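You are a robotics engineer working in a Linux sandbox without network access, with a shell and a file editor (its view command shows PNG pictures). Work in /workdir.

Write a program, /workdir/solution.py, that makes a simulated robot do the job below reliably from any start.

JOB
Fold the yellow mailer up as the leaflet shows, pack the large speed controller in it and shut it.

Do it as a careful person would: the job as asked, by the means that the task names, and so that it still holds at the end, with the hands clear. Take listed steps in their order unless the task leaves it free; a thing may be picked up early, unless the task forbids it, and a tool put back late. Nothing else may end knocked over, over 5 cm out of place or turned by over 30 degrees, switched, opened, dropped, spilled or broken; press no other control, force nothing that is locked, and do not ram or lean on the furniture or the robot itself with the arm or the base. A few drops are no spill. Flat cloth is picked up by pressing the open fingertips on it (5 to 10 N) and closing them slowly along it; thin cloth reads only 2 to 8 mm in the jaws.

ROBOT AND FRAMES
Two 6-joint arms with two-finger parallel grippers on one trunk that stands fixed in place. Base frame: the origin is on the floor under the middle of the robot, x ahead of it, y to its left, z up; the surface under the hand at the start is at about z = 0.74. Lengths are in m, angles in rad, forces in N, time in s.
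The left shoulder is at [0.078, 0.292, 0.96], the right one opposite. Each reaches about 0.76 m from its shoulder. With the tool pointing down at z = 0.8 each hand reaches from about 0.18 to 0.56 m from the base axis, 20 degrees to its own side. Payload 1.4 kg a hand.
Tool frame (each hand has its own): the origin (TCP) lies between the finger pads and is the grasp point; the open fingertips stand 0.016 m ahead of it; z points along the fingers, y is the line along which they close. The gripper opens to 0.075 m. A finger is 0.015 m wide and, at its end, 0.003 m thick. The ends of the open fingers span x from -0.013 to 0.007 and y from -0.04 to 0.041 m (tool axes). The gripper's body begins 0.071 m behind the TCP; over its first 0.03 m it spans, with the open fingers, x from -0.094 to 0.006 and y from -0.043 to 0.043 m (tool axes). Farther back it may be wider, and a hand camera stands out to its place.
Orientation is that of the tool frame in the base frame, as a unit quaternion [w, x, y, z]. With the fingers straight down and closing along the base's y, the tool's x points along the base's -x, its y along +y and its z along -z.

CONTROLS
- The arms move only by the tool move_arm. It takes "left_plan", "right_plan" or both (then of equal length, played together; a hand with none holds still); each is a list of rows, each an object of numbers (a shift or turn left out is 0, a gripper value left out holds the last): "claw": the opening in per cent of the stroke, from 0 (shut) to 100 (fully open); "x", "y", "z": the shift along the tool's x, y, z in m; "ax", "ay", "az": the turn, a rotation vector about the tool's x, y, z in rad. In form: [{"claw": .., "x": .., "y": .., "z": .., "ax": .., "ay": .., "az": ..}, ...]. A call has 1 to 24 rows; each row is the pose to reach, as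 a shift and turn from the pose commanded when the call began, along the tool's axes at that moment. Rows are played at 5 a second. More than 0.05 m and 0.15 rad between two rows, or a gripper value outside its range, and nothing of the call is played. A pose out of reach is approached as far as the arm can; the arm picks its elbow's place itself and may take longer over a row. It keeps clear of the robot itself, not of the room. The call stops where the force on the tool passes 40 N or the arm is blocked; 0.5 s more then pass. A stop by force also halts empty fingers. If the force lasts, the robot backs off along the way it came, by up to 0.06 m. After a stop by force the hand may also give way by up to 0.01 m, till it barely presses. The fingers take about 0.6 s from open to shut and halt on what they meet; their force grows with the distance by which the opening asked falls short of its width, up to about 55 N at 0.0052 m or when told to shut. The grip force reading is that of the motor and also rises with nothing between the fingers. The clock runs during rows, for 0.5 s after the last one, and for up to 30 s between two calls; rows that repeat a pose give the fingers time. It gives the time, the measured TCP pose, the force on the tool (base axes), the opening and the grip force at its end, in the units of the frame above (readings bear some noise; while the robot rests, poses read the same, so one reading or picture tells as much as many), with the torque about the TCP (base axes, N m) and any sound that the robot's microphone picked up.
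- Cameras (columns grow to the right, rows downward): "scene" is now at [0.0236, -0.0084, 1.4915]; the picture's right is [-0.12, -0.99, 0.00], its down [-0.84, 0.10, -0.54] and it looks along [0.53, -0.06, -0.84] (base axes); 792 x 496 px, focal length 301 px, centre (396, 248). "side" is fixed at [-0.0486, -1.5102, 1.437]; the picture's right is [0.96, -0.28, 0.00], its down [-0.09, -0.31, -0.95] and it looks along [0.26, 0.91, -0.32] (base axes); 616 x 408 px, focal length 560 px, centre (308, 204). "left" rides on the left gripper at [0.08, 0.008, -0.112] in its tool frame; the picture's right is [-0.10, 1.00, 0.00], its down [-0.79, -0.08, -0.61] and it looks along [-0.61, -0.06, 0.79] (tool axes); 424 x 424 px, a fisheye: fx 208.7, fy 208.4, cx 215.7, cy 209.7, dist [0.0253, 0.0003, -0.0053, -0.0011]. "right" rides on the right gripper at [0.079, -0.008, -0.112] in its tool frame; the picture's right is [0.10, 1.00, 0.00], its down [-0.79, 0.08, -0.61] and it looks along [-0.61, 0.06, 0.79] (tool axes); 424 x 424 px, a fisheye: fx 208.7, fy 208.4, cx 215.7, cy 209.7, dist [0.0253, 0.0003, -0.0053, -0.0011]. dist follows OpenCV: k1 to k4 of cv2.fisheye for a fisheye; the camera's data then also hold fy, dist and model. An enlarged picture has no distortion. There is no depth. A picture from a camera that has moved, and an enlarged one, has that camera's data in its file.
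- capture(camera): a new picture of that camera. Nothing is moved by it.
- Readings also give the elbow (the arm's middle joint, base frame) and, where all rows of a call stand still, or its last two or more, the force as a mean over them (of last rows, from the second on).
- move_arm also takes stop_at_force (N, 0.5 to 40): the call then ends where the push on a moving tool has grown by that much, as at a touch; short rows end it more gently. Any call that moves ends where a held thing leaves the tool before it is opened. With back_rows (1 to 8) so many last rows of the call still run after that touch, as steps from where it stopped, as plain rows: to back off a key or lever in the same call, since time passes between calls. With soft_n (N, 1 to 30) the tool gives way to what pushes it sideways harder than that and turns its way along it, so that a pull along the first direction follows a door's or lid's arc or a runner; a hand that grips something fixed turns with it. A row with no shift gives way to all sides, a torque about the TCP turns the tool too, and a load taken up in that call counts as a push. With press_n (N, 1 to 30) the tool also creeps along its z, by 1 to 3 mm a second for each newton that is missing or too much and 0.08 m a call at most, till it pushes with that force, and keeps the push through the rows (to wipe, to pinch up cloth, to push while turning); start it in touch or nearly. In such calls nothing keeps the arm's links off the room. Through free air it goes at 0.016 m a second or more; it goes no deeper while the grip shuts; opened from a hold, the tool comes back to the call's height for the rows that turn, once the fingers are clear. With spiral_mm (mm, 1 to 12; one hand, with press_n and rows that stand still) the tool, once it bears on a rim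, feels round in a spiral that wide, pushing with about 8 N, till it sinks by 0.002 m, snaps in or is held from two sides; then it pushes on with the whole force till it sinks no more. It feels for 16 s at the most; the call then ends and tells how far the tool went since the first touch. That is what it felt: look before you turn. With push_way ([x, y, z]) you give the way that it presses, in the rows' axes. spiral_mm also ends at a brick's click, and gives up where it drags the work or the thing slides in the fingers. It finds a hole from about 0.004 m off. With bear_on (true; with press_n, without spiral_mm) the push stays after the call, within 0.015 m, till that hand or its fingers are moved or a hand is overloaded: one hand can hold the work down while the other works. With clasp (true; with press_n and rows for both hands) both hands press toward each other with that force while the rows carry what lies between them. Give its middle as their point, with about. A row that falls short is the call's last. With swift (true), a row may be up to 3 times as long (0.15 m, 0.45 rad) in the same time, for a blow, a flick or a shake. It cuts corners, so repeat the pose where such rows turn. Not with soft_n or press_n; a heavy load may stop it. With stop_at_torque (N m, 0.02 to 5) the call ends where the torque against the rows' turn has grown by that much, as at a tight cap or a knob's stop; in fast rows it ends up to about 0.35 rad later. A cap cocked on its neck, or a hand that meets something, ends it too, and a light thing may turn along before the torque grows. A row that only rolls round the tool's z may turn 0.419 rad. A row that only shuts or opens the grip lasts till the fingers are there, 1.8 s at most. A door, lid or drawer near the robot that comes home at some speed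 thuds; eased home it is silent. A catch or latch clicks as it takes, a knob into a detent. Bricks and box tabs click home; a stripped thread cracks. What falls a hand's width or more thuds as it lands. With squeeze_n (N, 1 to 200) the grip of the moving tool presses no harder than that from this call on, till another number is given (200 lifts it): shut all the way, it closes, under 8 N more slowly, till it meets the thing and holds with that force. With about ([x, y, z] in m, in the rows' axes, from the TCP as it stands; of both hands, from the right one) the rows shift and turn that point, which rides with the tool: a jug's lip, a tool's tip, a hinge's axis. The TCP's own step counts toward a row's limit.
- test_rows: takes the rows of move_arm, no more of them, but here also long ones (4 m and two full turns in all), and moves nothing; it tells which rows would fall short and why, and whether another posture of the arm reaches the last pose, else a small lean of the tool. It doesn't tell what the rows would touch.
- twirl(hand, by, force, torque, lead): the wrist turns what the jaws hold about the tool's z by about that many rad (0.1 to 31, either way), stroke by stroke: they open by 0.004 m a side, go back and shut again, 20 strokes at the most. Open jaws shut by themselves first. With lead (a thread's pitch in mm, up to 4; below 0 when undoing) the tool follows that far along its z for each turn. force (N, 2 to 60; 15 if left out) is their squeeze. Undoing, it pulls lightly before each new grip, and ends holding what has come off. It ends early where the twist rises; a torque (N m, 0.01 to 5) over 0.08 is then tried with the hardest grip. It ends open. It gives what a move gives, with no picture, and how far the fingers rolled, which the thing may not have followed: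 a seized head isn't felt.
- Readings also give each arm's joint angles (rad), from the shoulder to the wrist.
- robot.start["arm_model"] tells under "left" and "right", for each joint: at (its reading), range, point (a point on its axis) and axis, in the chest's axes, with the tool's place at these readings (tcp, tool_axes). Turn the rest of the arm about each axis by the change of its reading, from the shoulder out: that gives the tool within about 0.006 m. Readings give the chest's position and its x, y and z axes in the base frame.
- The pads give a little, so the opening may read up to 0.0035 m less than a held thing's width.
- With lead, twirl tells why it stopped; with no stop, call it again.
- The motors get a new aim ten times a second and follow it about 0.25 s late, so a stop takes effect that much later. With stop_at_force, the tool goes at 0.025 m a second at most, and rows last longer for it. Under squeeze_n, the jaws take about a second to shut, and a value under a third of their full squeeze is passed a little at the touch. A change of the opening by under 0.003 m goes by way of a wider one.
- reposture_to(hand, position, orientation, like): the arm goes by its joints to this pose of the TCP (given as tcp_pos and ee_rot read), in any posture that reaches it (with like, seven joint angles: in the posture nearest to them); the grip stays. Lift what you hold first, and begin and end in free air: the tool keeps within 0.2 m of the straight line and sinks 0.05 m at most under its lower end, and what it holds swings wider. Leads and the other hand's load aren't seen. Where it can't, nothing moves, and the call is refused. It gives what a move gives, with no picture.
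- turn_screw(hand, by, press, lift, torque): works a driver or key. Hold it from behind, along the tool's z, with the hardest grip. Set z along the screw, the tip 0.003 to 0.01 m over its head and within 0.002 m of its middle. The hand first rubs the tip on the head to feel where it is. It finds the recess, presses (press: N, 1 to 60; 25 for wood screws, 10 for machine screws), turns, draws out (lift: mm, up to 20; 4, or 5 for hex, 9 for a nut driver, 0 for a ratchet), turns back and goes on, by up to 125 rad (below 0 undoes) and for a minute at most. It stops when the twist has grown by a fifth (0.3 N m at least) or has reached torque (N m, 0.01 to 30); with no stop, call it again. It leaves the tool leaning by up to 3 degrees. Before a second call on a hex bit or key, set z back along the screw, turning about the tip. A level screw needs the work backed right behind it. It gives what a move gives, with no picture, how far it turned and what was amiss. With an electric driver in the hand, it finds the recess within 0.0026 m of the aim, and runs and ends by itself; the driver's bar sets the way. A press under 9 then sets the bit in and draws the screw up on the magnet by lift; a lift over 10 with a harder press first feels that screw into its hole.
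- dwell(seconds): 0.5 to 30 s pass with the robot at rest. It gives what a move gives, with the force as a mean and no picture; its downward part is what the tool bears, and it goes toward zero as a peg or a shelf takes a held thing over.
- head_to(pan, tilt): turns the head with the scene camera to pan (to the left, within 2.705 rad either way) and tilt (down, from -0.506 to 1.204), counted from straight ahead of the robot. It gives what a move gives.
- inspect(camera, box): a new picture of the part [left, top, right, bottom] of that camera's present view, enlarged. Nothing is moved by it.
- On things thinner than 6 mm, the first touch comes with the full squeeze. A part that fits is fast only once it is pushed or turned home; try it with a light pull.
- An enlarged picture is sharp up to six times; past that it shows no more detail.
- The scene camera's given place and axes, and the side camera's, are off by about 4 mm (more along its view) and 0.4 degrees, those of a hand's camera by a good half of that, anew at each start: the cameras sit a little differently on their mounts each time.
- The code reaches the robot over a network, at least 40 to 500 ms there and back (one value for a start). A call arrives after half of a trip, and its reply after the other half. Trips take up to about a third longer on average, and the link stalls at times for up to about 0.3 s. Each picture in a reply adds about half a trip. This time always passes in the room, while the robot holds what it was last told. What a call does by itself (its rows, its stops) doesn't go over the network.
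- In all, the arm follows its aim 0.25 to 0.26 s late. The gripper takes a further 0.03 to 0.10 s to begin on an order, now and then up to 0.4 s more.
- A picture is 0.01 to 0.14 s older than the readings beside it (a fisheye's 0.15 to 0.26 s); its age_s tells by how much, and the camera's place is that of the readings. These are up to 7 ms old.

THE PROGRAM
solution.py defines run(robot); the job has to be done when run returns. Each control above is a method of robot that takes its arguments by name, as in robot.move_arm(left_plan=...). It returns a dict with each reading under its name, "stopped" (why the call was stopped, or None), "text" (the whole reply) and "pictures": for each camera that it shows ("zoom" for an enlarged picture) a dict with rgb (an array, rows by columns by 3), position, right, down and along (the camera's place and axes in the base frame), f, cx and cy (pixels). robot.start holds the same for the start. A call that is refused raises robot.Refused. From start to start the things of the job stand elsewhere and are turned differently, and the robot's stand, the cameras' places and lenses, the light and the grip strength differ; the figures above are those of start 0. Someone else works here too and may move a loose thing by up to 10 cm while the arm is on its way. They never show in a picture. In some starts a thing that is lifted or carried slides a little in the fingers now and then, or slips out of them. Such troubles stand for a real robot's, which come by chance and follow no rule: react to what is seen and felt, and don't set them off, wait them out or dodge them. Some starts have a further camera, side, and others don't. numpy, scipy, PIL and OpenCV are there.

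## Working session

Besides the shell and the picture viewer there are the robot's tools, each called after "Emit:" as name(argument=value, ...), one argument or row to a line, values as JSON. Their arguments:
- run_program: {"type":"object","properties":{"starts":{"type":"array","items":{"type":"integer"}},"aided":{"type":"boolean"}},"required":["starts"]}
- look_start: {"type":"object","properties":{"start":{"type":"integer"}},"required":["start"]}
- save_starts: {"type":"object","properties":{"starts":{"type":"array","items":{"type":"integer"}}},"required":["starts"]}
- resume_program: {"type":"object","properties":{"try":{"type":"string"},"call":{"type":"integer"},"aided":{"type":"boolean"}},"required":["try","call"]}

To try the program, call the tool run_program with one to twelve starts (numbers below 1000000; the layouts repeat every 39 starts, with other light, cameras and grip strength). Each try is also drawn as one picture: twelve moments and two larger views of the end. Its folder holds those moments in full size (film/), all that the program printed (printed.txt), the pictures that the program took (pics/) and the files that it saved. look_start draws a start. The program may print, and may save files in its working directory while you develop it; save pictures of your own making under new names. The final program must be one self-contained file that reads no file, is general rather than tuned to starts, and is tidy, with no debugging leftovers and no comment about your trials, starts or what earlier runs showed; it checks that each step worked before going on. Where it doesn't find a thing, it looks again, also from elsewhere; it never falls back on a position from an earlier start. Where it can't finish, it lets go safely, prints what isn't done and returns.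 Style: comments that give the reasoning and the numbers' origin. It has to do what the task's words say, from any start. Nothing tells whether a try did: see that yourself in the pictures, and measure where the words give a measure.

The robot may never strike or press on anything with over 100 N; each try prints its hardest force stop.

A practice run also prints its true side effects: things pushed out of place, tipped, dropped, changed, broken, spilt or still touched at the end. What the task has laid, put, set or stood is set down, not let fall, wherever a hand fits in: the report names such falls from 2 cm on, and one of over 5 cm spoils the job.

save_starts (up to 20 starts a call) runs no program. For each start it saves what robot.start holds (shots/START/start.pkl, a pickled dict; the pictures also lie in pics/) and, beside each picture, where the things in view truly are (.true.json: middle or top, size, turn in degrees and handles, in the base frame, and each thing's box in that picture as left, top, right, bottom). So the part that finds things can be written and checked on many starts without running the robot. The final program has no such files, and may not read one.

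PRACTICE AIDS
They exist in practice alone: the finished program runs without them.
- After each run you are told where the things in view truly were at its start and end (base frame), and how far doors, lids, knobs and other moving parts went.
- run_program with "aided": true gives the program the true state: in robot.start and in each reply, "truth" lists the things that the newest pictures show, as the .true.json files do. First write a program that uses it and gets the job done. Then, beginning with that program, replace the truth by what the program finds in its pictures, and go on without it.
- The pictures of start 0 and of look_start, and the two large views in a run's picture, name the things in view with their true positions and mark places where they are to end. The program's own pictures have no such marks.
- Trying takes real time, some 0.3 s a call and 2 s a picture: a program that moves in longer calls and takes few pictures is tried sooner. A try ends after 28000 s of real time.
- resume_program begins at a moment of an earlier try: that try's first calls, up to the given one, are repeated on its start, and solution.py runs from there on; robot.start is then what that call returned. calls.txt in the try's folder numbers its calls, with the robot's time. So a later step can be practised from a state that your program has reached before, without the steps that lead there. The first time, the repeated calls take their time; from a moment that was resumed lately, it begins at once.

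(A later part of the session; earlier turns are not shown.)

View /workdir/view/a.png

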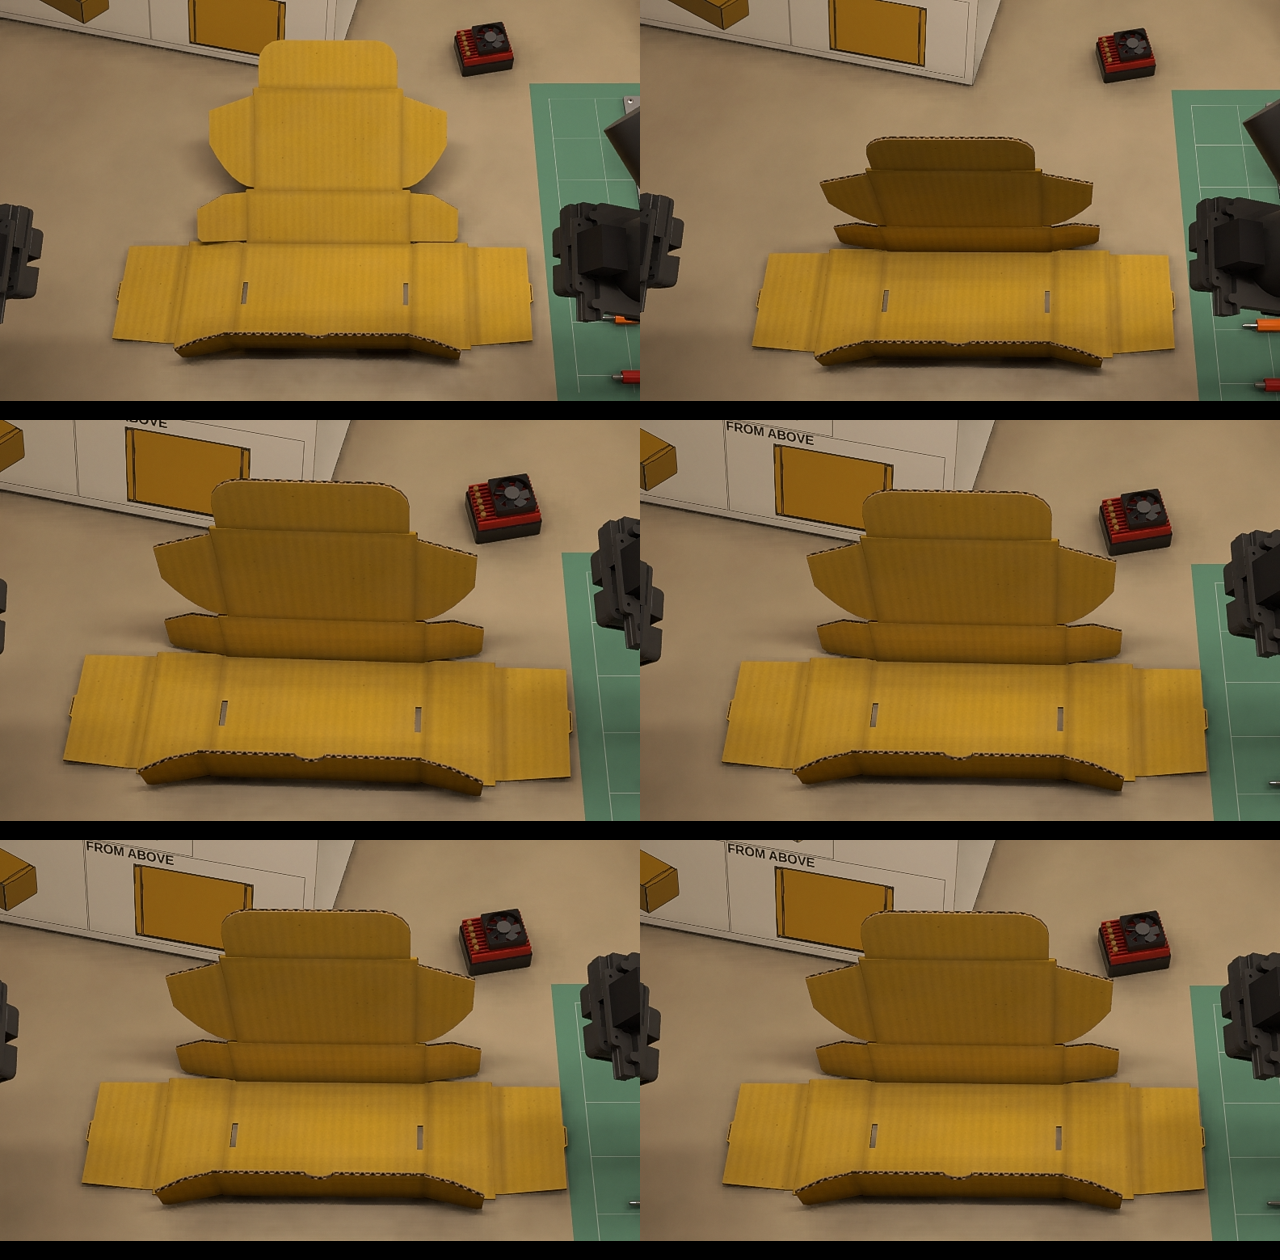

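```bash
cd /workdir && cat src/50_steps.py
```

```text
# ---------------------------------------------------------------- folding
#
# Lengths are in mm in the mailer's frame, with x toward the side of the hand that works.
# A crease yields at about 0.2 N m per 100 mm and springs back to about 0.6 of the angle it was
# bent to, so a fold that is to stay at 90 degrees is bent to 150.  The arms give way sideways
# by some 6 mm per newton, so each path names the force that its crease should take.

def polar(hinge, out, radius, angle, off=0):
    """A point of a panel that lay flat toward out and is folded up by angle; off lies outside."""
    return hinge + turn(np.cross(out, Z), angle) @ (radius * out - off * Z)


def inward(out, angle):
    """The way that folds such a panel further."""
    return turn(np.cross(out, Z), angle) @ Z


def back_hinge(angle):
    """Where along its crease the back wall is pushed at this angle."""
    return np.array([np.interp(angle, (90, 125), (48, 25)), 51.5, 1.5])


def back_axes(angle):
    """How the hand that pushes it leans, to keep clear of the lid and within reach."""
    return hand(270, np.interp(angle, (100, 135), (45, 20)), np.interp(angle, (20, 70), (-20, 0)))


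def on_lid(lid, radius, off=0):
    """A point of the lid in front of the backstop, with the lid so many degrees from upright."""
    return polar((-15, 51.5, 54.4), Y, radius, 90 + lid, off)


def tilted(toward_robot, outward):
    """A hand that closes along y, turned about the lid's crease."""
    return turn(X, toward_robot) @ hand(360, outward)


class Folder(Mover):
    """The steps of the leaflet."""

    def pry(self, h, hinge, out, length, bearing, rest=0, top=28, squeeze=15):
        """Raise a panel that no finger fits under.

        One finger stands on the card behind the crease, the other squeezes the panel's cut
        edge, and the hand tips over the first to carry that edge up.
        """
        reach, rise = length * np.cos(np.radians(rest)), length * np.sin(np.radians(rest))
        behind = min(70 - reach - 0.1 * rise, 50)   # leaves the outer finger 5 mm beyond the edge

        def goal(lean, width, gap, force):
            return self.at(h, polar(hinge - behind * out + 4.5 * Z, out, width / 2, lean),
                           turn(np.cross(out, Z), lean) @ hand(bearing), gap, -force * Z)

        def squeezing(lean):
            across = rise + 1.5 + behind * np.sin(np.radians(lean))
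            width = behind * np.cos(np.radians(lean)) + np.sqrt(max(length**2 - across**2, 0))
            return goal(lean, width, 7.5, 22)
        self.press(22, goal(-3, STROKE, STROKE, 0), above=30 + rise, within=1.5)
        self.options = {"squeeze_n": squeeze}
        with suppress(Failed):      # a steep panel snaps upright, and the jolt may stop the hand
            self.move(20, squeezing(-3))
            self.wait(0.5)
            self.move(25, [squeezing(lean) for lean in np.linspace(0, top, 4)[1:]])
        self.move(60, [goal(top, gap, gap, force) for gap, force in
                       zip(np.linspace(self.arms[h].width, STROKE, 4)[1:], (22, 22, 16))])
        self.options = {"squeeze_n": 200}
        self.lift(h, by=15)
        self.move(80, goal(12, STROKE, STROKE, 0).but((42 + 1.2 * rise) * Z))
        self.park(h)

    def loosen(self, h):
        """Pry up the end of a side wall, so that a finger can get under it later."""
        name = h + " inner"

        def step():
            self.folds[name] = 6
            # Beside the tab: on the side that suits the reach, and keeps the camera off the deck.
            self.pry(h, (140, 25 if self.place.x < 0.345 else -25, 0), X, 53.7, 270)
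        self.ensure(f"loosen the {h} wall", lambda: self.folds[name] > 3.5, step, self.see)

    def loosen_back(self):
        """The same for the back wall, by its ear, since the lid hangs on its own edge."""
        def step():
            self.folds["back"] = 5
            self.pry("left", (96, 51.5, 0), Y, 49, 355, top=26)
        self.ensure("loosen the back wall", lambda: self.folds["back"] > 3.5, step, self.see, 6)

    def crease(self, h, hinge, out, R, aim, downward):
        """Press a wall down toward the floor till it is bent to aim, and let it rise.

        A push that is more downward than square to the wall keeps the mailer from sliding, but
        the finger slips on a wall that slopes the way in which the wrist gives.
        """
        def goal(angle, force):
            return self.at(h, polar(hinge, out, 42, angle, 4), R, self.arms[h].gap,
                           force * unit(inward(out, angle) - downward * Z), finger=out)
        for more, force in ((0, 10), (5, 14), (8, 17), (10, 20), (12, 23), (14, 26)):
            self.move(40, goal(aim + more, force))
            along, up = (self.tips(h, finger=out) - hinge) @ np.column_stack([out, Z])
            radius = np.hypot(up, along)
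            if np.degrees(np.arctan2(up, along) + 4 / radius) > aim or radius < 22:
                break
        self.move(60, goal(aim + more, 0.8 * force))
        self.wait(4)        # the crease goes on setting for a few seconds
        self.move(50, [goal(angle, part * force)
                       for angle, part in ((148, 0.5), (138, 0.15), (120, 0), (105, 0))])

    def see_wall(self, end, steepest=96):
        """Measure the front or back wall; creasing it bends its ears outward."""
        ears = [{f"{h} {end} ear": angle for h in HANDS} for angle in range(-51, 1, 3)]
        self.see(angles(end, 0, steepest), ears if self.folds[end] > 70 else [])

    def raise_front(self, station):
        def pry():
            rest = max(self.folds["front"], 0)
            self.folds["front"] += 15
            self.pry("left", (55, -51.5, 0), -Y, 52.9, 360, rest, 30, 15 if rest < 8 else 11)

        def fold():
            def goal(p, push=(0, 0, 0)):
                return self.at("left", p, R, 45, push, finger=-Y)
            hinge, R, rest = np.array([42, -51.5, 1.5]), hand(360, 30, -5), self.folds["front"]
            self.ready()
            self.press(22, self.at("right", (50, 22, 6), hand(360, 35, -5)))
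            self.swing(goal((42, -98, 90)))
            self.move(80, goal((42, -98, min(36, 0.6 * rest))))
            self.work(40, [goal(polar(hinge, -Y, 42, angle, 3),
                                8 * (angle - rest) / (135 - rest) * inward(-Y, angle + 12))
                           for angle in (90, 105, 120, 135)])
            self.crease("left", hinge, -Y, R, aims.pop(0), 0.1)
            self.folds.update({"front": 88, "left front ear": -16, "right front ear": -16})
            self.move(60, goal((42, -75, 45)))
            self.lift(*HANDS, by=70)
            self.ready()

        def look():
            self.see_wall("front", 75)
            if not self.place.near(station, 25, 8):     # a jolt has shoved it
                self.shift(station)
        aims = [144, 147, 150]
        # From 45 degrees on, a fingertip pushes the wall up instead of jamming on its edge.
        self.ensure("pry up the front wall", lambda: self.folds["front"] > 45, pry, look, 11)
        self.ensure("fold the front wall", lambda: len(aims) < 3 and self.folds["front"] > 82,
                    fold, lambda: self.see_wall("front"))

    def behind_back(self, angle, radius=163, moment=200, slide=0):
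        """The left fingers under the back wall and the lid, which rise as one."""
        way = inward(Y, angle) + slide * inward(Y, angle + 90)
        return self.at("left", polar(back_hinge(angle), Y, radius, angle, 5), back_axes(angle),
                       push=moment / radius * way)

    def lift_back(self):
        """Swing the back wall up by the lid, whose length keeps the force small.

        It stays half way, which makes the mailer shorter and leaves room over its front wall.
        """
        def step():
            self.press(16, self.at("right", (30, 5, 6), hand(360, 28, -14)), above=65)
            # In under the tuck flap from its side, behind the wing.
            self.swing(self.at("left", (95, 217, 60), R))
            self.move(60, self.at("left", (85, 217, 9), R), free=True)
            self.settle("left")
            self.move(30, [self.at("left", p, R) for p in ((66, 217, 9), (50, 214, 22))])
            self.folds["back"] = 46
            self.move(70, [self.behind_back(angle) for angle in range(15, 91, 15)])
            self.move(100, [self.behind_back(angle, moment=0) for angle in (75, 60, 45, 38)]
                      + [self.beside(self.behind_back(38), 110 * X)])
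            self.lift("right", by=70)
            self.ready()
        R = back_axes(0)
        self.ensure("lift the back wall", lambda: self.folds["back"] > 30, step,
                    lambda: self.see_wall("back"))

    def fold_back(self):
        def step():
            # The lid will sweep over the floor, so the right hand holds its side wall instead.
            self.press(25, self.at("right", (174, 0, 6.5), hand(360, 38), 67))
            start = goal(min(self.folds["back"] - 8, 60), moment=0)
            self.swing(self.beside(start, 110 * X))
            self.move(100, start, free=True)
            # The finger slides down the lid onto the wall, or the lid's crease would give.
            self.move(60, [goal(60, 163, 100), goal(75), goal(90, 158, 250, 0.5)]
                      + [goal(angle, radius, 300, 1) for angle, radius in
                         ((105, 135), (120, 110), (130, 85), (135, 62), (138, 44))])
            self.crease("left", back_hinge(140), Y, back_axes(140), aims.pop(0), 1)
            self.folds.update({"back": 87, "left back ear": -12, "right back ear": -12})
            self.move(70, [self.at("left", (40, 62, 47), hand(270, 35, 3)),
                           self.at("left", (70, 85, 60), hand(270, 45, 3)),
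                           self.at("left", (170, 85, 100), hand(270, 45))])
            self.lift("right")
            self.ready()
        goal = self.behind_back
        aims = [140, 142, 144, 145]     # any further, and the lid bears on the front wall
        # Under the lid's weight the wall will sag by another 5 degrees.
        self.ensure("fold the back wall", lambda: self.folds["back"] > (84.5 if aims else 81),
                    step, lambda: self.see_wall("back"), len(aims))

    def straighten_ear(self, h):
        """Push a back ear forward from behind its wall, where poke_ear cannot get round it."""
        def goal(angle, force=0):
            along, outside = (turn(Z, -angle) @ axis for axis in (X, Y))
            return self.at(h, (80, 52, 22) + 41 * along + 8 * outside, hand(270, 52, -15),
                           push=-force * outside)
        first = goal(self.folds[h + " back ear"] - 25)
        self.swing(self.beside(first, (60, 0, 15)))
        self.move(80, first, free=True)
        self.folds[h + " back ear"] = 10
        self.move(60, [goal(0, 1), goal(18, 1.5), goal(36, 1.5)])
        self.move(80, [goal(5), self.beside(goal(5), (60, 0, 15))])
        self.ready(h)

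    def poke_ear(self, h, end):
        """Turn an ear in with the shut fingers, low down so that its wall is not pushed over."""
        def axes(angle):
            # These leans keep the hand clear of the lid and the walls all the way round.
            if end == "back":
                knots = (-30, 0, 50, 100)
                table = (386, 388, 388, 365), (50, 48, 42, 34), (-30, -26, -24, -20)
            else:
                knots, table = (0, 50, 100), ((370, 372, 365), (44, 45, 42), (-20, -16, 0))
            return hand(*(np.interp(angle, knots, row) for row in table))

        def goal(angle):
            along, outside = (turn(Z, -sign * angle) @ axis for axis in (X, sign * Y))
            height = np.interp(angle, (-30, 0, 50, 90, 140), (15, 13, 18, 20, 15))
            push = (-outside * np.interp(angle, (60, 110), (1.7, 1.3))
                    - Z * np.interp(angle, (60, 120), (0, 1.2)))
            return self.at(h, (80, sign * 52, height) + 36 * along + 7 * outside, axes(angle),
                           push=push * np.interp(angle - rest, (-15, 10), (0, 1)))
        sign, top = (1, 162) if end == "back" else (-1, 146)
        rest = self.folds[f"{h} {end} ear"]
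        start = min(-20, rest - 15)
        self.swing(self.beside(goal(0), (37, 0, 30)).but(R=goal(start).R))
        self.move(80, [self.beside(goal(start), x * X) for x in (37, 3)], free=True)
        self.folds[f"{h} {end} ear"] = 84
        self.move(45, [goal(angle) for angle in np.linspace(start + 12, top, 11)])
        self.wait(2)
        self.move(70, [self.beside(goal(angle), 0 * X) for angle in np.linspace(top - 15, 75, 4)]
                  + [self.beside(goal(70), 50 * X)])

    def fold_ears(self, h):
        def still_out():
            return [end for end in ("back", "front") if self.folds[f"{h} {end} ear"] < 72]

        def step():
            self.press(14, self.at(OTHER[h], (39, 5, 6), hand(360, 30, -14)), above=65)
            for end in still_out():
                if self.folds[end] < 76:
                    self.square_wall(h, end)
                if end == "back" and self.folds[h + " back ear"] < 5:
                    self.straighten_ear(h)
                self.poke_ear(h, end)
            self.lift(OTHER[h], by=70)
            self.ready()

        def look():
            self.see(angles(h + " back ear", -30, 120), angles(h + " front ear", -30, 120))
        self.ensure(f"turn in the {h} ears", lambda: not still_out(), step, look, 5)

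    def square_wall(self, h, end, x=62):
        """Push the back or front wall upright, till its ears stand on the floor.

        On a wall that leans out by 7 degrees, they stick up too far to roll a side wall over.
        """
        def goal(angle, off, force=0):
            if end == "back":       # by the wing, which is in the way of the wall itself
                return self.at(h, polar((94, 51.5, 1.5), Y, 101 + off, angle, off), hand(360, 45))
            return self.at(h, polar((x, -51.5, 1.5), -Y, 38, angle, off), hand(360, 40, -22),
                           push=force * Y)
        start = goal(self.folds[end], 28)
        self.swing(self.beside(start, (70, 0, 30)))
        self.move(80, start, free=True)
        self.move(40, goal(98 if end == "back" else 94, 4, 2))     # the lid's crease gives, too
        self.wait(2)
        self.move(100, [goal(85, 25), self.beside(goal(85, 25), (70, 0, 30))])
        self.folds[end] = 86

    def raise_side(self, h):
        """Slip a fingertip under the loosened side wall and swing it up; it stays half way."""
        def goal(p, push=(0, 0, 0)):
            return self.at(h, p, hand(270, 45, -19), 45, push, finger=X)
        hinge = (83.3, -27, 1.5)
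        self.swing(goal((207, -27, 40)))
        for z in (5.5, 4, 2.5):     # the wall's edge is 6 mm up; at 3 mm the finger is on the table
            self.move(60, goal((207, -27, z)))
            self.settle(h, within=7 - z)
            self.move(30, [goal((190, -27, z)), goal((178, -27, 10))])
            if self.tips(h, finger=X)[0] < 189:     # it has passed the edge, at 193 mm
< truncated lines 291-333 >
...f.heard else (STROKE, 8)
        self.arms[h].goal = self.at(h, self.tips(h), hand(270, lean + 3, -20), 15)
        free = self.at(h, self.tips(h) + (aside - 4) * X, hand(270, -2, -20), gap)
        self.move(40, free)
        self.move(60, self.beside(free, 75 * Z))
        self.move(120, self.beside(free, (130, -20, 95)))

    def fold_side(self, h):
        def folds(outer, top, inner):
            return {h + " outer": outer, h + " top": top, h + " inner": inner}

        def step():
            # With its camera toward the robot, the holding hand is narrow toward the other.
            holder = self.at(OTHER[h], (36, -16, 5.5), hand(270, 12, -18))
            self.swing(self.beside(holder, (120, -10, 90)))
            self.press(20, holder, above=70)
            for end in ("back", "front"):
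                if self.folds[end] < 85.5:
                    self.square_wall(h, end)
            if self.folds[h + " outer"] < 25:
                self.raise_side(h)
            if self.folds[h + " top"] + self.folds[h + " inner"] < 60:
                start = self.roll_goal(h, 28)
                self.move(80, [self.beside(start, (40, 0, 10)), start])
                self.work(40, [self.roll_goal(h, angle) for angle in range(45, 211, 15)])
            else:
                # A wall that was rolled and sprang back only needs standing up again.
                path = [self.at(h, (x, -19, z), hand(270, 32, -20), gap, finger=X) for x, z, gap in
                        ((150, 80, 75), (135, 25, 75), (105, 35, 75), (85, 42, 75), (85, 42, 50))]
                self.swing(path[0])
                self.work(40, path[1:] + [self.roll_goal(h, angle) for angle in (195, 210)])
            self.lift(OTHER[h], by=80)
            self.move(120, self.beside(holder, (130, -10, 100)))
            self.folds.update(folds(89.5, 83, 96))
            self.latch(h)
            self.ready()
            look()
            if self.folds[h + " outer"] > 80:
                # A push on the wall's top drives the tab right down into its slot.
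                self.press(15, self.at(h, (78, -12, 58), hand(360, 5, -12)), above=30, within=1.5)
                self.lift(h, by=30)
                self.ready(h)

        def look():
            self.see([folds(89.5, 86, 93)] + [
                folds(outer, *rest) for outer in range(0, 69, 4)
                for rest in ((0, 6), (20, 20), (40, 35), (54, 45), (45, 65))])

        def is_locked():
            # Unless its tab holds it, the outer wall sooner or later springs back to 50 degrees.
            return "click" in self.heard and self.folds[h + " outer"] > 80
        self.heard = []
        self.ensure(f"lock the {h} wall", is_locked, step, look, 4)

    def fold_wing(self, h):
        """Sweep a wing round with one finger while the other passes behind the lid; then pinch."""
        def axes(angle):
            return (turn(Z, np.interp(angle, (0, 90), (6, 0)))
                    @ hand(np.interp(angle, (45, 120), (350, 360)), 60))

        def sweep(angle):
            along, outside = (turn(Z, -angle) @ axis for axis in (X, Y))
            return self.at(h, (72.2, 54, 92) + 33 * along + 5 * outside, axes(angle),
                           np.interp(angle, (0, 90, 135), (38, 49, 38)),
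                           -outside * np.interp(angle, (-15, 15, 90), (0, 4, 4.5)), finger=-Y)

        def pinch(gap, force=0, x=50):
            return self.at(h, (x, 57, 92), axes(135), gap, -force * X, finger=Y)

        def step():
            holder = self.at(OTHER[h], (40, -8, 6), hand(360, 22, -16))
            self.swing(self.beside(holder, (80, -40, 80)))
            self.press(22, holder, above=55)
            self.swing(self.beside(sweep(-30), 35 * X))
            self.move(80, self.beside(sweep(-30), 4 * X), free=True)
            self.folds[name] = 93
            self.work(40, [sweep(angle) for angle in range(-15, 136, 15)], 0.5)
            self.move(20, [pinch(28, 2.5), pinch(22, 1.5), pinch(16, 1), pinch(next(gaps))])
            self.wait(2)
            self.move(40, [pinch(30), pinch(45), pinch(55), pinch(55, x=110)])
            self.lift(OTHER[h], by=70)
            self.ready()
        name, gaps = h + " wing", iter((11, 9, 7))
        self.ensure(f"fold the {name}", lambda: self.folds[name] > 85, step,
                    lambda: self.see(angles(name, -15, 120)))

    def pack(self):
        def is_inside():
            x, y, _ = self.place.to_own(self.controller.origin)
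            return abs(x) < 35 and -8 < y < 45      # which leaves wings and flap their way down

        def step():
            if self.controller.near(self.place, 90, 180):
                self.swing(self.at("right", (0, -70, 100), hand(270, 0, -30), 60))
            else:
                self.clear_controller([], [self.place])
            # At this lean the hand fits between the front wall and the upright lid.
            R = hand(270, 0, -self.pick_controller([30]))
            # Low over the table, over the side wall in front of the wing, and in.
            way = [(150, -15, 30), (145, -38, 84), (0, -38, 84)]
            if not self.controller.near(self.place, 90, 180):
                self.move(90, [self.at("right", p, R) for p in way + [(0, -4, 72)]])
            self.settle("right")
            self.set_controller_down(self.at("right", (0, -4, 13), R))
            self.move(120, [self.at("right", (x, -70, 100), R, 60) for x in (0, 150)])
            self.ready("right")

        def look():
            self.see()
            self.find_controller()
        self.find_controller()
        self.ensure("pack the speed controller", is_inside, step, look, 4)

    def way_behind(self):
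        """Round the box's left corner, with the wrist kept away from what stands behind it."""
        return [self.at("left", (178, 75, 65), hand(270, 50, -12)),
                self.at("left", (28, 78, 25), hand(270, 50, -4))]

    def plant_backstop(self):
        """Stand the left fingers on the table behind the box, which is too light to stay put."""
        stop, (far, near) = self.at("left", (8, 61, 5), hand(270, 50, 1)), self.way_behind()
        self.swing(far)
        self.move(100, [near, stop.but(6 * Z)], free=True)
        self.settle("left")
        self.move(15, [stop.but(push=-force * Z) for force in (0, 6, 12)])

    def clear_backstop(self):
        self.lift("left", by=8)
        self.move(100, self.way_behind()[::-1])
        self.ready()

    def fold_flap(self):
        """Take the tuck flap between the fingers and turn it forward about its crease.

        It is bent no further than the tuck needs, since its spring is what holds the lid shut.
        """
        def goal(angle, gap, effort=0, radius=7):
            crease = (-15, np.interp(angle, (25, 80), (58, 68)), 154)
            return self.at("right", polar(crease, Y, radius, 90 + angle), tilted(angle, 38), gap,
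                           1.5 * effort * (Y - Z))

        def step():
            self.plant_backstop()
            self.swing(self.beside(goal(8, 50), (100, 0, 40)))
            self.move(80, [self.beside(goal(8, 50), (20, 0, 30)), goal(8, 50)], free=True)
            self.move(60, [goal(8, gap) for gap in (40, 30, 22, 15, 10, 6)])
            self.folds["flap"] = 45
            top = max([70] + [a for a in range(74, 87, 4) if self.reach(goal(a, 0)) is not None])
            self.move(70, [goal(25, 4.5, 0.5)] + [goal(angle, 4.5, 1) for angle in (40, 55, top)])
            self.wait(2)
            self.move(70, [goal(55, 6, 0.5), goal(44, 12)])
            self.grip("right", 25)
            self.move(70, goal(44, 25, radius=75))
            self.move(120, self.beside(goal(44, 25, radius=75), (130, -30, 0)))
            self.clear_backstop()
        self.ensure("fold the tuck flap", lambda: self.folds["flap"] > 33, step,
                    lambda: self.see(angles("lid", -12, 45), angles("flap", 0, 70)))

    def straddle(self, lid, flap, gap=48, inward_force=0, closing_force=0, off=0):
        """The lower finger on the flap; at last, the upper one laps 12 mm over the lid's edge.

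        The flap's angle depends on how near to the lid's hinge it is pushed.  A fingertip would
        slip down a steep flap, so at first the finger lies nearly level, across the flap's edge.
        """
        tilt = np.interp(lid + flap, (82, 100, 117, 135, 176), (76, 42, 12, 21, 62))
        edge = polar(on_lid(lid, 99.6), Y, 47.5, 90 + lid + flap)
        p = polar(edge, Y, -17.5, 90 + max(lid + flap, tilt + 8),
                  off + np.interp(lid + flap, (85, 120), (4.5, 3)))
        to_hinge = unit(on_lid(0, 0) - p)
        return self.at("right", p, tilted(tilt, 24), gap,
                       inward_force * to_hinge + closing_force * np.cross(to_hinge, X), finger=-Y)

    def felt_lid(self):
        """The lid's angle, from where the upper finger lies on it."""
        _, y, z = self.tips("right", finger=Y) - on_lid(0, 0)
        return np.degrees(np.arctan2(-y, z - 2))

    def on_top(self, lid, radius=72, gap=50, tilt=0, down=0):
        """The rear finger on the lid, the other in front of the box."""
        return self.at("right", on_lid(lid, radius, 3), tilted(tilt, 24), gap, -down * Z, finger=Y)

    def tuck(self):
        """Draw the lid down by its flap, and steer the flap's edge inside the front wall."""
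        def steer(lid, flap, gap, force, closing=1.4):
            """Go on, and give by how many mm the flap is short of its bend."""
            goal = self.straddle(lid, flap, gap, force, closing)
            self.folds.update(lid=0.6 * lid, flap=0.6 * flap)   # what stays if the tuck fails
            self.move(30, goal.but(goal.R @ lead))
            lag = (goal.p - self.arms["right"].pose()[0]) / MM
            if np.linalg.norm(lag) > 28:        # 20 mm are made up once the upper finger draws
                raise Failed("the lid does not come down")
            lead[:] += 0.6 * lag @ goal.R       # card differs in stiffness
            from_hinge = (self.tips("right", finger=-Y) - on_lid(0, 0))[1:]
            return np.hypot(*from_hinge) - np.hypot(*from_hinge + (lag @ self.place.R)[1:])

        def slide_back(mm):
            self.place = Place(*self.place.to_base(mm * Y)[:2], self.place.yaw)
        rest, bent = self.folds["back"] + self.folds["lid"] - 90, self.folds["flap"]
        # The box will slide till it meets the backstop, whose fingertips are then at y = 59.4.
        lead, slack = np.zeros(3), self.tips("left")[1] - 59.4
        slide_back(min(slack, 0))
        self.swing(self.beside(self.straddle(rest, bent, off=25), (130, 0, 0)))
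        self.move(100, [self.straddle(rest, bent, off=off) for off in (25, 10)], free=True)
        self.settle("right", within=2)
        self.move(30, [self.straddle(rest, bent), self.straddle(rest + 2, bent + 10, 48, 1, 0.5)])
        # From 45 degrees on, the upper finger keeps the lid from rising.
        for lid, flap, gap, force in ((7, 72, 48, 2), (12, 86, 48, 2.8), (22, 94, 48, 3.2),
                                      (36, 98, 39, 3.2), (46, 104, 31, 3.2), (53, 108, 29, 3.2)):
            if lid > 45:
                slide_back(max(slack, 0) / 2)
            if flap > bent + 12:
                short = steer(max(lid, min(1.4 * rest + 7, 53)), flap, gap, force)
        # The flap's edge passes the wall's top with the lid at 64 degrees, and is inside it if
        # bent by over 104; a millimetre at the finger makes two degrees.
        for _ in range(3):
            if short > 0.8:
                short = steer(53, 108, 29, 3.2)
        for closing in (2.2, 3, 4, 5):      # the wings rub on the side walls
            if self.felt_lid() < 70:
                steer(73, 106, 29, 3.2, closing)
        # Tipping the hand upright takes the lower finger off the flap and out of the way.
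        self.move(30, [self.on_top(self.felt_lid(), *stage)
                       for stage in ((80, 27, 45, 2), (77, 33, 20, 2), (72, 50, 0, 3))])

    def seen_lid(self):
        """The lid's angle from upright, if that is over 60 degrees.

        From above, a lid that is ajar hides the gap; so a hand's camera looks across the top.
        """
        self.swing(self.at("left", (135, -15, 45), hand(360, 40), STROKE))
        picture = self.hand_picture("left")
        self.ready("left")

        def card_share(points):
            pixels = picture.project(self.place.to_base(points))
            return is_yellow(picture.sample(pixels[None])).mean()

        def far_edge(lid):
            return [on_lid(lid, radius, 1.5) + 87 * X for radius in range(70, 96, 5)]
        # The hand hides an open lid, but its near wing fills a quarter or more of this patch
        # between the fingers.  Else the lid's far edge is where the card ends.
        if card_share(list(product([-70], range(-20, 36, 5), range(85, 101, 5)))) > 0.15:
            return None
        return next((lid for lid in range(90, 60, -1) if card_share(far_edge(lid)) < 0.5), None)

    def shut(self):
        def step():
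            self.plant_backstop()
            if self.folds["lid"] < 68:
                self.tuck()
            else:               # its flap is in, but it has risen again
                self.swing(self.beside(self.on_top(70), 40 * Z))
            self.move(30, self.on_top(92, 68, 70, -8, 10))
            self.wait(20)       # so long does the lid's crease go on setting
            self.lift("right", by=40)
            self.move(120, self.beside(self.arms["right"].goal, (130, -30, 10)))
            # The tuck draws the front wall out a little: push it home, opposite the backstop.
            self.square_wall("right", "front", x=-8)
            self.clear_backstop()

        def look():
            lid = self.seen_lid()
            if lid:
                self.folds.update(lid=lid, flap=178 - lid)
                self.see()
                self.folds["lid"] = lid
            else:
                self.folds.update(lid=min(self.folds["lid"], 45), flap=min(self.folds["flap"], 60))
                self.see([{"lid": lid, "flap": flap}
                          for lid in range(-6, 59, 4) for flap in range(30, 100, 8)])
        self.ensure("shut the lid", lambda: self.folds["lid"] > 85, step, look, 4)

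    def do_job(self):
        self.survey()
        back, front, rest = self.stations()
        self.lay_out(back, [front, rest])
        self.loosen_back()
        for h in HANDS:
            self.loosen(h)
        self.lift_back()
        self.shift(front)
        self.raise_front(front)
        self.shift(back)
        self.fold_back()
        self.shift(rest)
        for fold in (self.fold_ears, self.fold_side, self.fold_wing):
            self.find_controller()
            self.clear_controller([], [self.place])
            for h in ("right", "left"):
                fold(h)
        self.pack()
        self.fold_flap()
        self.shut()
        self.park()
```

```bash
cd /workdir && cat src/10_core.py
```

```text
"""Fold the yellow roll-end mailer, pack the speed controller in it and shut it."""
import re
from contextlib import suppress
from functools import cache
from itertools import product

import cv2
import numpy as np
from scipy.ndimage import gaussian_filter1d
from scipy.optimize import least_squares
from scipy.spatial.transform import Rotation

MM = 1e-3
TABLE = 0.74            # height of the table top, from the robot's description
HANDS = ("left", "right")
OTHER = {"left": "right", "right": "left"}
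SIDE = {"left": -1, "right": 1}
STROKE = 75.0           # mm between the fully open fingers
X, Y, Z = np.eye(3)


class Failed(Exception):
    """A step that could not be done; the text says which."""


# ---------------------------------------------------------------- geometry

def unit(v):
    v = np.asarray(v, float)
    return v / (np.linalg.norm(v, axis=-1, keepdims=True) + 1e-12)


def skew(a):
    return np.array([[0, -a[2], a[1]], [a[2], 0, -a[0]], [-a[1], a[0], 0]])


def rot(vector):
    """Rotation matrix of a rotation vector."""
    return cv2.Rodrigues(np.asarray(vector, float))[0]


def rotvec(matrix):
    return Rotation.from_matrix(matrix).as_rotvec()


def turn(axis, degrees):
    return rot(np.asarray(axis) * np.radians(degrees))


def wrap(degrees):
    return (degrees + 180) % 360 - 180


# ---------------------------------------------------------------- one arm

JOINTS = [0, 1, 3, 4, 5, 6]             # the third of the seven readings is a dummy
TIP = np.array([0, 0, 16 * MM])         # the fingertips' end in the tool frame
# Joint servo stiffness (N m/rad): the wrist is much softer than the rest.
STIFFNESS = np.array([80., 80, 80, 10, 10, 10])
# How far (rad) a joint trails its command through friction, going up and going down, and
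# how much more per N m that it bears.  Typical readings; each arm refines them from its own.
TRAIL = np.array([[6.5, 6, 2, 17, 19, 13], [6.5, 10, 9, 16, 18, 14]]) * MM
TRAIL_PER_LOAD = np.array([0, 2.3, 2.3, 0, 0, 0]) * MM
WRIST_LAG = np.array([0, 0, 0, 0.4, 0.4, 0.4])  # rows by which a joint lags behind the others
# Typical difference between a joint and its motor's reading: sag per N m of weight,
# wind-up per rad of trail, and play (rad).  Calibration adds what differs from these.
SAG = np.array([0, 1, 1, 15, 15, 15]) * MM
WIND_UP = -np.array([0.1, 0.08, 0.05, 0.15, 0.15, 0.15])
PLAY = -np.array([2.3, 0, 0, 1, 1.5, 2.5]) * MM
PLAY_TRAIL = np.array([2.5, 2.5, 2.5, 5, 5, 5]) * MM
MIN_ELBOW = 0.55        # the elbow is straight at 0.24 rad, and the arm erratic near there


def winding(trail):
    """The trail that counts for wind-up: in the wrist, only a fifth of what exceeds friction."""
    return trail - np.repeat([0, 0.8], 3) * (trail - np.clip(trail, -0.03, 0.03))


class Arm:
    """Kinematics of one arm and a learnt correction from its readings to its true pose.

    Poses are those of the fingertips' end.  "Joints" without more said are free of
    wind-up and play: what the motors would read if they pushed neither way.
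    """

    def __init__(self, start, name):
        self.name = name
        model = start["arm_model"][name]
        axes, origin = np.array(start["chest axes"]).T, np.array(start["chest position"])
        self.q0 = np.array(model["at"])[JOINTS]
        self.limits = np.array(model["range"])[JOINTS] + [0.07, -0.07]  # room for the lead
        self.limits[2, 0] = MIN_ELBOW
        self.points = np.array(model["point"])[JOINTS] @ axes.T + origin
        self.axes = unit(np.array(model["axis"])[JOINTS] @ axes.T)
        self.R0 = rot(rotvec(axes @ np.array(model["tool_axes"]).T))
        self.p0 = axes @ np.array(model["tcp"]) + origin + self.R0 @ TIP
        camera = Picture(start["pictures"][name])
        self.mount = self.R0.T @ (camera.p - self.p0), self.R0.T @ camera.R
        self.reading = self.q0.copy()
        self.command = self.q0.copy()
        self.stopped = False        # since a stop, the command is known only roughly
        self.trail = TRAIL.copy()
        self.gap = STROKE
        self.width = start[name + "_width"] / MM
        self.force = np.zeros(3)
        self.sightings = []
        self.errors = np.zeros(self.error_terms(self.q0, np.zeros(6))[2].shape[1])
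        self.goal = Goal(name, *self.pose(), self.gap)

    def chain(self, q):
        """Nominal tip pose, Jacobian and joint places at the joint angles q."""
        R, t = np.eye(3), np.zeros(3)
        axes, points = np.empty((6, 3)), np.empty((6, 3))
        for i in range(6):
            axes[i], points[i] = R @ self.axes[i], R @ self.points[i] + t
            R = R @ rot(self.axes[i] * (q[i] - self.q0[i]))
            t = points[i] - R @ self.points[i]
        p = R @ self.p0 + t
        return p, R @ self.R0, np.vstack([np.cross(axes, p - points).T, axes.T]), points

    @staticmethod
    def weight(p, R, J, at):
        """The torque (N m) of the arm's weight on each joint, from what chain gives."""
        masses = ((1.5, (at[1] + at[2]) / 2), (1.0, (at[2] + at[3]) / 2), (0.45, at[4]),
                  (0.4, at[5]), (0.7, p + R @ [-0.044, 0, -0.105]))     # kg, rough guesses
        weight = np.zeros(6)
        for link, (mass, place) in enumerate(masses, start=2):
            moments = np.cross(place - at[:link], -9.81 * mass * Z)
            weight[:link] += np.sum(moments * J[3:, :link].T, axis=1)
        return weight

    def lead(self, q, way, push):
        """How far the command must lie from q to overcome friction this way and to push."""
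        p, R, J, at = self.chain(q)
        load = J[:3].T @ push / STIFFNESS
        # The robot counts as blocked when some 0.14 m or 0.45 rad off its command.
        load /= max(1, np.linalg.norm(J[:3] @ load) / 0.105, np.linalg.norm(J[3:] @ load) / 0.33)
        borne = np.abs(load * STIFFNESS - self.weight(p, R, J, at))
        return load + way * (np.where(way > 0, *self.trail) + TRAIL_PER_LOAD * borne)

    def error_terms(self, q, trail):
        """The expected pose at readings q, and how each unknown error would shift it.

        Columns are scaled to the size that each error may have: the camera's mount (six
        columns, which move the camera alone), the joints' zeros, the arm's foot, the two
        long links, and the joints' sag, wind-up and play.
        """
        p, R, J, at = self.chain(q)
        weight = self.weight(p, R, J, at)
        play, trail = np.tanh(trail / PLAY_TRAIL), winding(trail)
        shift = J @ (SAG * weight + WIND_UP * trail + PLAY * play)
        nil = np.zeros((3, 3))
        terms = np.hstack([
            np.block([[R * 2.2 * MM, skew(R @ self.mount[0]) @ R * 0.004], [nil, R * 0.004]]),
            J * [0.015, 0.015, 0.015, 0.04, 0.04, 0.04],
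            np.block([[np.eye(3) * 0.01, -skew(p - at[0]) * 0.01], [nil, np.eye(3) * 0.01]]),
            np.vstack([np.diff(at[1:4], axis=0).T * 0.005, nil[:, :2]]),
            J * weight * SAG * 0.5, J * trail * 0.05, J * play * PLAY * 0.5])
        return p + shift[:3], rot(shift[3:]) @ R, terms, J

    def true_pose(self, q, trail=np.zeros(6)):
        p, R, terms, J = self.error_terms(q, trail)
        shift = terms[:, 6:] @ self.errors[6:]
        return p + shift[:3], rot(shift[3:]) @ R, J

    def pose(self):
        """Where the fingertips are now."""
        return self.true_pose(self.reading, self.command - self.reading)[:2]

    def camera_pose(self):
        p, R, terms, _ = self.error_terms(self.reading, self.command - self.reading)
        shift = terms @ self.errors
        R = rot(shift[3:]) @ R
        return p + shift[:3] + R @ self.mount[0], R @ self.mount[1]

    def slack(self, trail):
        """By how much the joints differ from their readings at this trail."""
        return ((WIND_UP + 0.05 * self.errors[-12:-6]) * winding(trail)
                + PLAY * (1 + 0.5 * self.errors[-6:]) * np.tanh(trail / PLAY_TRAIL))

    def joints(self):
        return self.reading + self.slack(self.command - self.reading)

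    def learn(self, camera_p, camera_R):
        """Refine the errors with one measured pose of the hand's camera (ridge regression)."""
        p, R, terms, _ = self.error_terms(self.reading, self.command - self.reading)
        seen_R = camera_R @ self.mount[1].T
        miss = np.r_[camera_p - seen_R @ self.mount[0] - p, rotvec(seen_R @ R.T)]
        scale = 1 / np.repeat([0.6 * MM, 0.003], 3)     # scatter that the model leaves
        self.sightings.append((terms * scale[:, None], miss * scale))
        A, b = (np.concatenate(part) for part in zip(*self.sightings))
        self.errors = np.linalg.solve(A.T @ A + np.eye(A.shape[1]), A.T @ b)

    def solve(self, p, R, seed):
        """Joints that truly put the tips at (p, R), or None where there are none."""
        q = np.array(seed)
        for _ in range(30):
            now_p, now_R, J = self.true_pose(q)
            miss = np.r_[p - now_p, rotvec(R @ now_R.T)]
            step = np.linalg.solve(J.T @ J + 1e-6 * np.eye(6), J.T @ miss)
            q += step * min(1, 0.4 / (np.abs(step).max() + 1e-12))
            if np.abs(miss).max() < 5e-4:
                inside = np.all(q > self.limits[:, 0]) and np.all(q < self.limits[:, 1])
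                return q if inside else None
            q[2] = max(q[2], 0.35)
        return None

    def solve_nearly(self, p, R, seed):
        """The same, but with the hand up to 8 degrees off R where a joint is at its limit."""
        def miss(q):
            now_p, now_R, _ = self.true_pose(q)
            return np.r_[(now_p - p) / MM, rotvec(now_R @ R.T) / np.radians(8)]
        fit = least_squares(miss, np.clip(seed, *self.limits.T), bounds=self.limits.T, xtol=1e-4)
        return fit.x if np.linalg.norm(fit.fun) < 1 else None

    def wedging(self, q, way):
        """How much harder the tips bear down for each newton that holds them back on this way."""
        J = self.chain(q)[2][:3]
        give = J[2] / STIFFNESS @ J.T
        return give @ way / give[2]


class Goal:
    """A pose for a hand's fingertips, the gap (mm) between them and a force (N) to exert."""

    def __init__(self, hand, p, R, gap=0, push=(0, 0, 0)):
        self.hand, self.R, self.gap = hand, R, gap
        self.p, self.push = np.array(p, float), np.array(push, float)

    def but(self, shift=(0, 0, 0), **changes):
        """The same goal, shifted by so many mm and with these fields changed."""
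        return Goal(**{**vars(self), "p": self.p + np.asarray(shift) * MM, **changes})

    def toward(self, other, part):
        return other.but(p=self.p + part * (other.p - self.p),
                         R=rot(part * rotvec(other.R @ self.R.T)) @ self.R,
                         push=self.push + part * (other.push - self.push))


# ---------------------------------------------------------------- both arms in motion

class Motion:
    """Plays paths of the fingertips, leading each joint by its friction."""

    def __init__(self, robot):
        self.robot = robot
        self.arms = {name: Arm(robot.start, name) for name in HANDS}
        self.options = {}           # for the next call of move_arm
        self.heard = []
        self.carrying = False

    def reach(self, goal):
        arm = self.arms[goal.hand]
        return arm.solve(goal.p, goal.R, arm.joints())

    def must_reach(self, goal, seed=None):
        arm = self.arms[goal.hand]
        for solve in (arm.solve, arm.solve_nearly):
            joints = solve(goal.p, goal.R, arm.joints() if seed is None else seed)
            if joints is not None:
                return joints
        raise Failed(f"the {goal.hand} hand cannot reach {goal.p.round(3).tolist()}")

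    def move(self, speed, *paths, free=False):
        """Take a hand along straight lines through a list of goals, at speed mm/s.

        The paths of two hands have equally many goals and keep step.
        """
        paths = [[path] if isinstance(path, Goal) else path for path in paths]
        arms = [self.arms[path[0].hand] for path in paths]
        tracks = [[(arm.joints(), arm.goal)] for arm in arms]
        for goals in zip(*paths):
            legs = [(track[-1][1], goal) for track, goal in zip(tracks, goals)]
            # A turn counts as the way of a point 100 mm from the tips; rows last 0.2 s.
            rows = max(max(np.linalg.norm(b.p - a.p) / (0.2 * speed * MM),
                           np.linalg.norm(rotvec(b.R @ a.R.T)) / min(0.002 * speed, 0.12))
                       for a, b in legs)
            rows = max(1, int(np.ceil(rows - 0.1)))
            for track, (a, b) in zip(tracks, legs):
                for row in range(1, rows + 1):
                    between = a.toward(b, row / rows)
                    track.append((self.must_reach(between, track[-1][0]), between))
        self.follow({arm.name: track[1:] for arm, track in zip(arms, tracks)}, free)

    def swing(self, *goals):
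        """Take hands through free air to their goals, joint by joint."""
        ways = [(goal, self.arms[goal.hand].joints(), self.must_reach(goal)) for goal in goals]
        rows = 3 + int(max(np.linalg.norm(end - now) for _, now, end in ways) / 0.16)
        parts = (1 - np.cos(np.pi * np.arange(1, rows + 1) / rows)) / 2
        # The fingers close only when they are well away from what they may have been round.
        self.follow({goal.hand: [(now + part * (end - now), goal if part > 0.5 else
                                  goal.but(gap=max(goal.gap, self.arms[goal.hand].gap)))
                                 for part in parts] for goal, now, end in ways}, free=True)
        for goal in goals:
            arm = self.arms[goal.hand]
            if arm.stopped or np.linalg.norm(arm.pose()[0] - goal.p) > 15 * MM:
                self.restate_command(goal.hand)

    def grip(self, h, gap, **options):
        """Work the fingers alone."""
        arm = self.arms[h]
        arm.goal = arm.goal.but(gap=gap)
        self.play({h: [(arm.command, gap)]}, **options)

    def wait(self, seconds):
        reply = self.robot.dwell(seconds=seconds)
        self.read(reply)
        if reply["stopped"]:
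            self.note_stop()
            raise Failed(reply["stopped"])

    def note_stop(self):
        """A stop resets the commands of both arms, also of one that only holds."""
        for arm in self.arms.values():
            arm.command, arm.stopped = arm.reading.copy(), True
            arm.goal = Goal(arm.name, *arm.pose(), arm.gap)

    def restate_command(self, h):
        """Rows count from the last command, which a stop resets: give it again outright."""
        arm = self.arms[h]
        p, R = arm.chain(arm.command)[:2]
        try:
            self.read(self.robot.reposture_to(
                hand=h, position=(p - R @ TIP).tolist(),
                orientation=np.roll(Rotation.from_matrix(R).as_quat(), 1).tolist()))
            arm.stopped = False
        except self.robot.Refused:
            pass            # nothing has moved; the next swing tries again

    def settle(self, *hands, within=1.2):
        """Repeat the last goals till the tips are within so many mm of them."""
        for _ in range(3):
            arms = [self.arms[h] for h in hands]
            off = [a.goal for a in arms if np.linalg.norm(a.pose()[0] - a.goal.p) > within * MM]
            if off:
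                self.move(60, *off, free=True)

    def follow(self, tracks, free):
        """Turn joint tracks into commands that allow for friction and force, and play them.

        Where a track ends in free air, what it misses by corrects the arm's idea of friction.
        """
        plans, last_ways = {}, {}
        for h, track in tracks.items():
            arm = self.arms[h]
            # A first row takes up the slack; the last step is eased out and then held.
            track = [(arm.joints(), arm.goal.but(gap=track[0][1].gap))] + track
            track.insert(-1, (0.25 * track[-2][0] + 0.75 * track[-1][0], track[-1][1]))
            rates = np.gradient([q for q, _ in track], axis=0)
            ways = np.clip(rates / 0.0005, -1, 1)
            rates[[0, -1]] = 0
            plans[h] = []
            for (q, goal), way, rate in zip(track, ways, rates):
                lead = arm.lead(q, way, goal.push)
                plans[h].append((q + lead - arm.slack(lead) + WRIST_LAG * rate, goal.gap))
            plans[h].append(plans[h][-1])
            arm.goal, last_ways[h] = track[-1][1], ways[-1]
        count = len(next(iter(plans.values())))
        for part in np.array_split(np.arange(count), -(-count // 24)):
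            self.play({h: [plan[i] for i in part] for h, plan in plans.items()})
        for h, way in last_ways.items() if free else ():
            short = np.clip((tracks[h][-1][0] - self.arms[h].joints()) * way, -0.008, 0.008)
            self.arms[h].trail += 0.4 * short * [way == 1, way == -1]

    def play(self, plans, **options):
        """One call of move_arm with rows given as (commanded joints, gap)."""
        calls = {}
        for h, plan in plans.items():
            arm = self.arms[h]
            stations = [(*arm.chain(q)[:2], gap) for q, gap in [(arm.command, arm.gap), *plan]]
            p0, R0, _ = stations[0]
            calls[h + "_plan"] = rows = []
            for (last_p, last_R, last_gap), (p, R, gap) in zip(stations, stations[1:]):
                step = np.r_[R0.T @ (p - R @ TIP - p0) + TIP, rotvec(R0.T @ R)]
                rows.append(dict(zip(("x", "y", "z", "ax", "ay", "az"), map(float, step))))
                if gap != last_gap:
                    rows[-1]["claw"] = float(100 * gap / STROKE)
                # Swift rows may turn by over 0.15 rad, which a change of lead can need.
                if (np.linalg.norm(rotvec(last_R.T @ R)) > 0.145
                        or np.linalg.norm(p - last_p) > 0.045):
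                    options["swift"] = True
        reply = self.robot.move_arm(**calls, **options, **self.options)
        for h, plan in plans.items():
            self.arms[h].command, self.arms[h].gap = plan[-1]
        self.options = {}
        self.read(reply)
        # Near a joint's limit the robot may lean the tool by 3 degrees, which does no harm.
        leant = re.search(r"short by 0\.0(0[0-3])? m and 0\.0([0-5]\d?)? rad", reply["text"])
        for h in plans if leant else ():
            self.arms[h].stopped = True
        if reply["stopped"] or "out of reach" in reply["text"] and not leant:
            # Card that gives way between the fingers reads as a lost thing.
            if "held thing left" in str(reply["stopped"]) and not self.carrying:
                return self.play_on(plans, reply["stopped"])
            self.note_stop()
            raise Failed(reply["stopped"] or "a hand fell short")

    def play_on(self, plans, stop):
        """Play what a harmless stop has left of the plans."""
        row = re.search(r"row (\d+)", stop)
        rest = {h: plan[int(row.group(1)) - 1 if row else -1:] or plan[-1:]
                for h, plan in plans.items()}
        count = len(next(iter(rest.values())))
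        goals = [arm.goal for arm in self.arms.values()]
        for h, arm in self.arms.items():
            rest.setdefault(h, [(arm.command, arm.gap)] * count)
        self.note_stop()
        for goal in goals:
            self.arms[goal.hand].goal = goal
        self.ramp({h: plan[0] for h, plan in rest.items()})
        self.play(rest)

    def ramp(self, rows):
        """Bring the commands to these (joints, gap) in a few steps, however far off they are."""
        plans = {}
        for h, (q, gap) in rows.items():
            arm = self.arms[h]
            plans[h] = [(arm.command + part * (q - arm.command), gap) for part in (0.2, 0.6, 1)]
            arm.gap = -1        # a stop halts the fingers too, so they are told afresh
        self.play(plans)

    def read(self, reply):
        self.heard += re.findall(r"heard: (\w+)", reply["text"])
        for h, arm in self.arms.items():
            # The TCP's place is given ten times finer than the joint angles: use both.
            q = np.array(reply[h + "_joint angles"])[JOINTS]
            p, R, J, _ = arm.chain(q)
            miss = np.array(reply[h + "_tcp_pos"]) + R @ TIP - p
            arm.reading = q + J[:3].T @ np.linalg.solve(J[:3] @ J[:3].T + 0.01 * np.eye(3), miss)
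            arm.width = reply[h + "_width"] / MM
            arm.force = np.array(reply[h + "_contact_force"])
```

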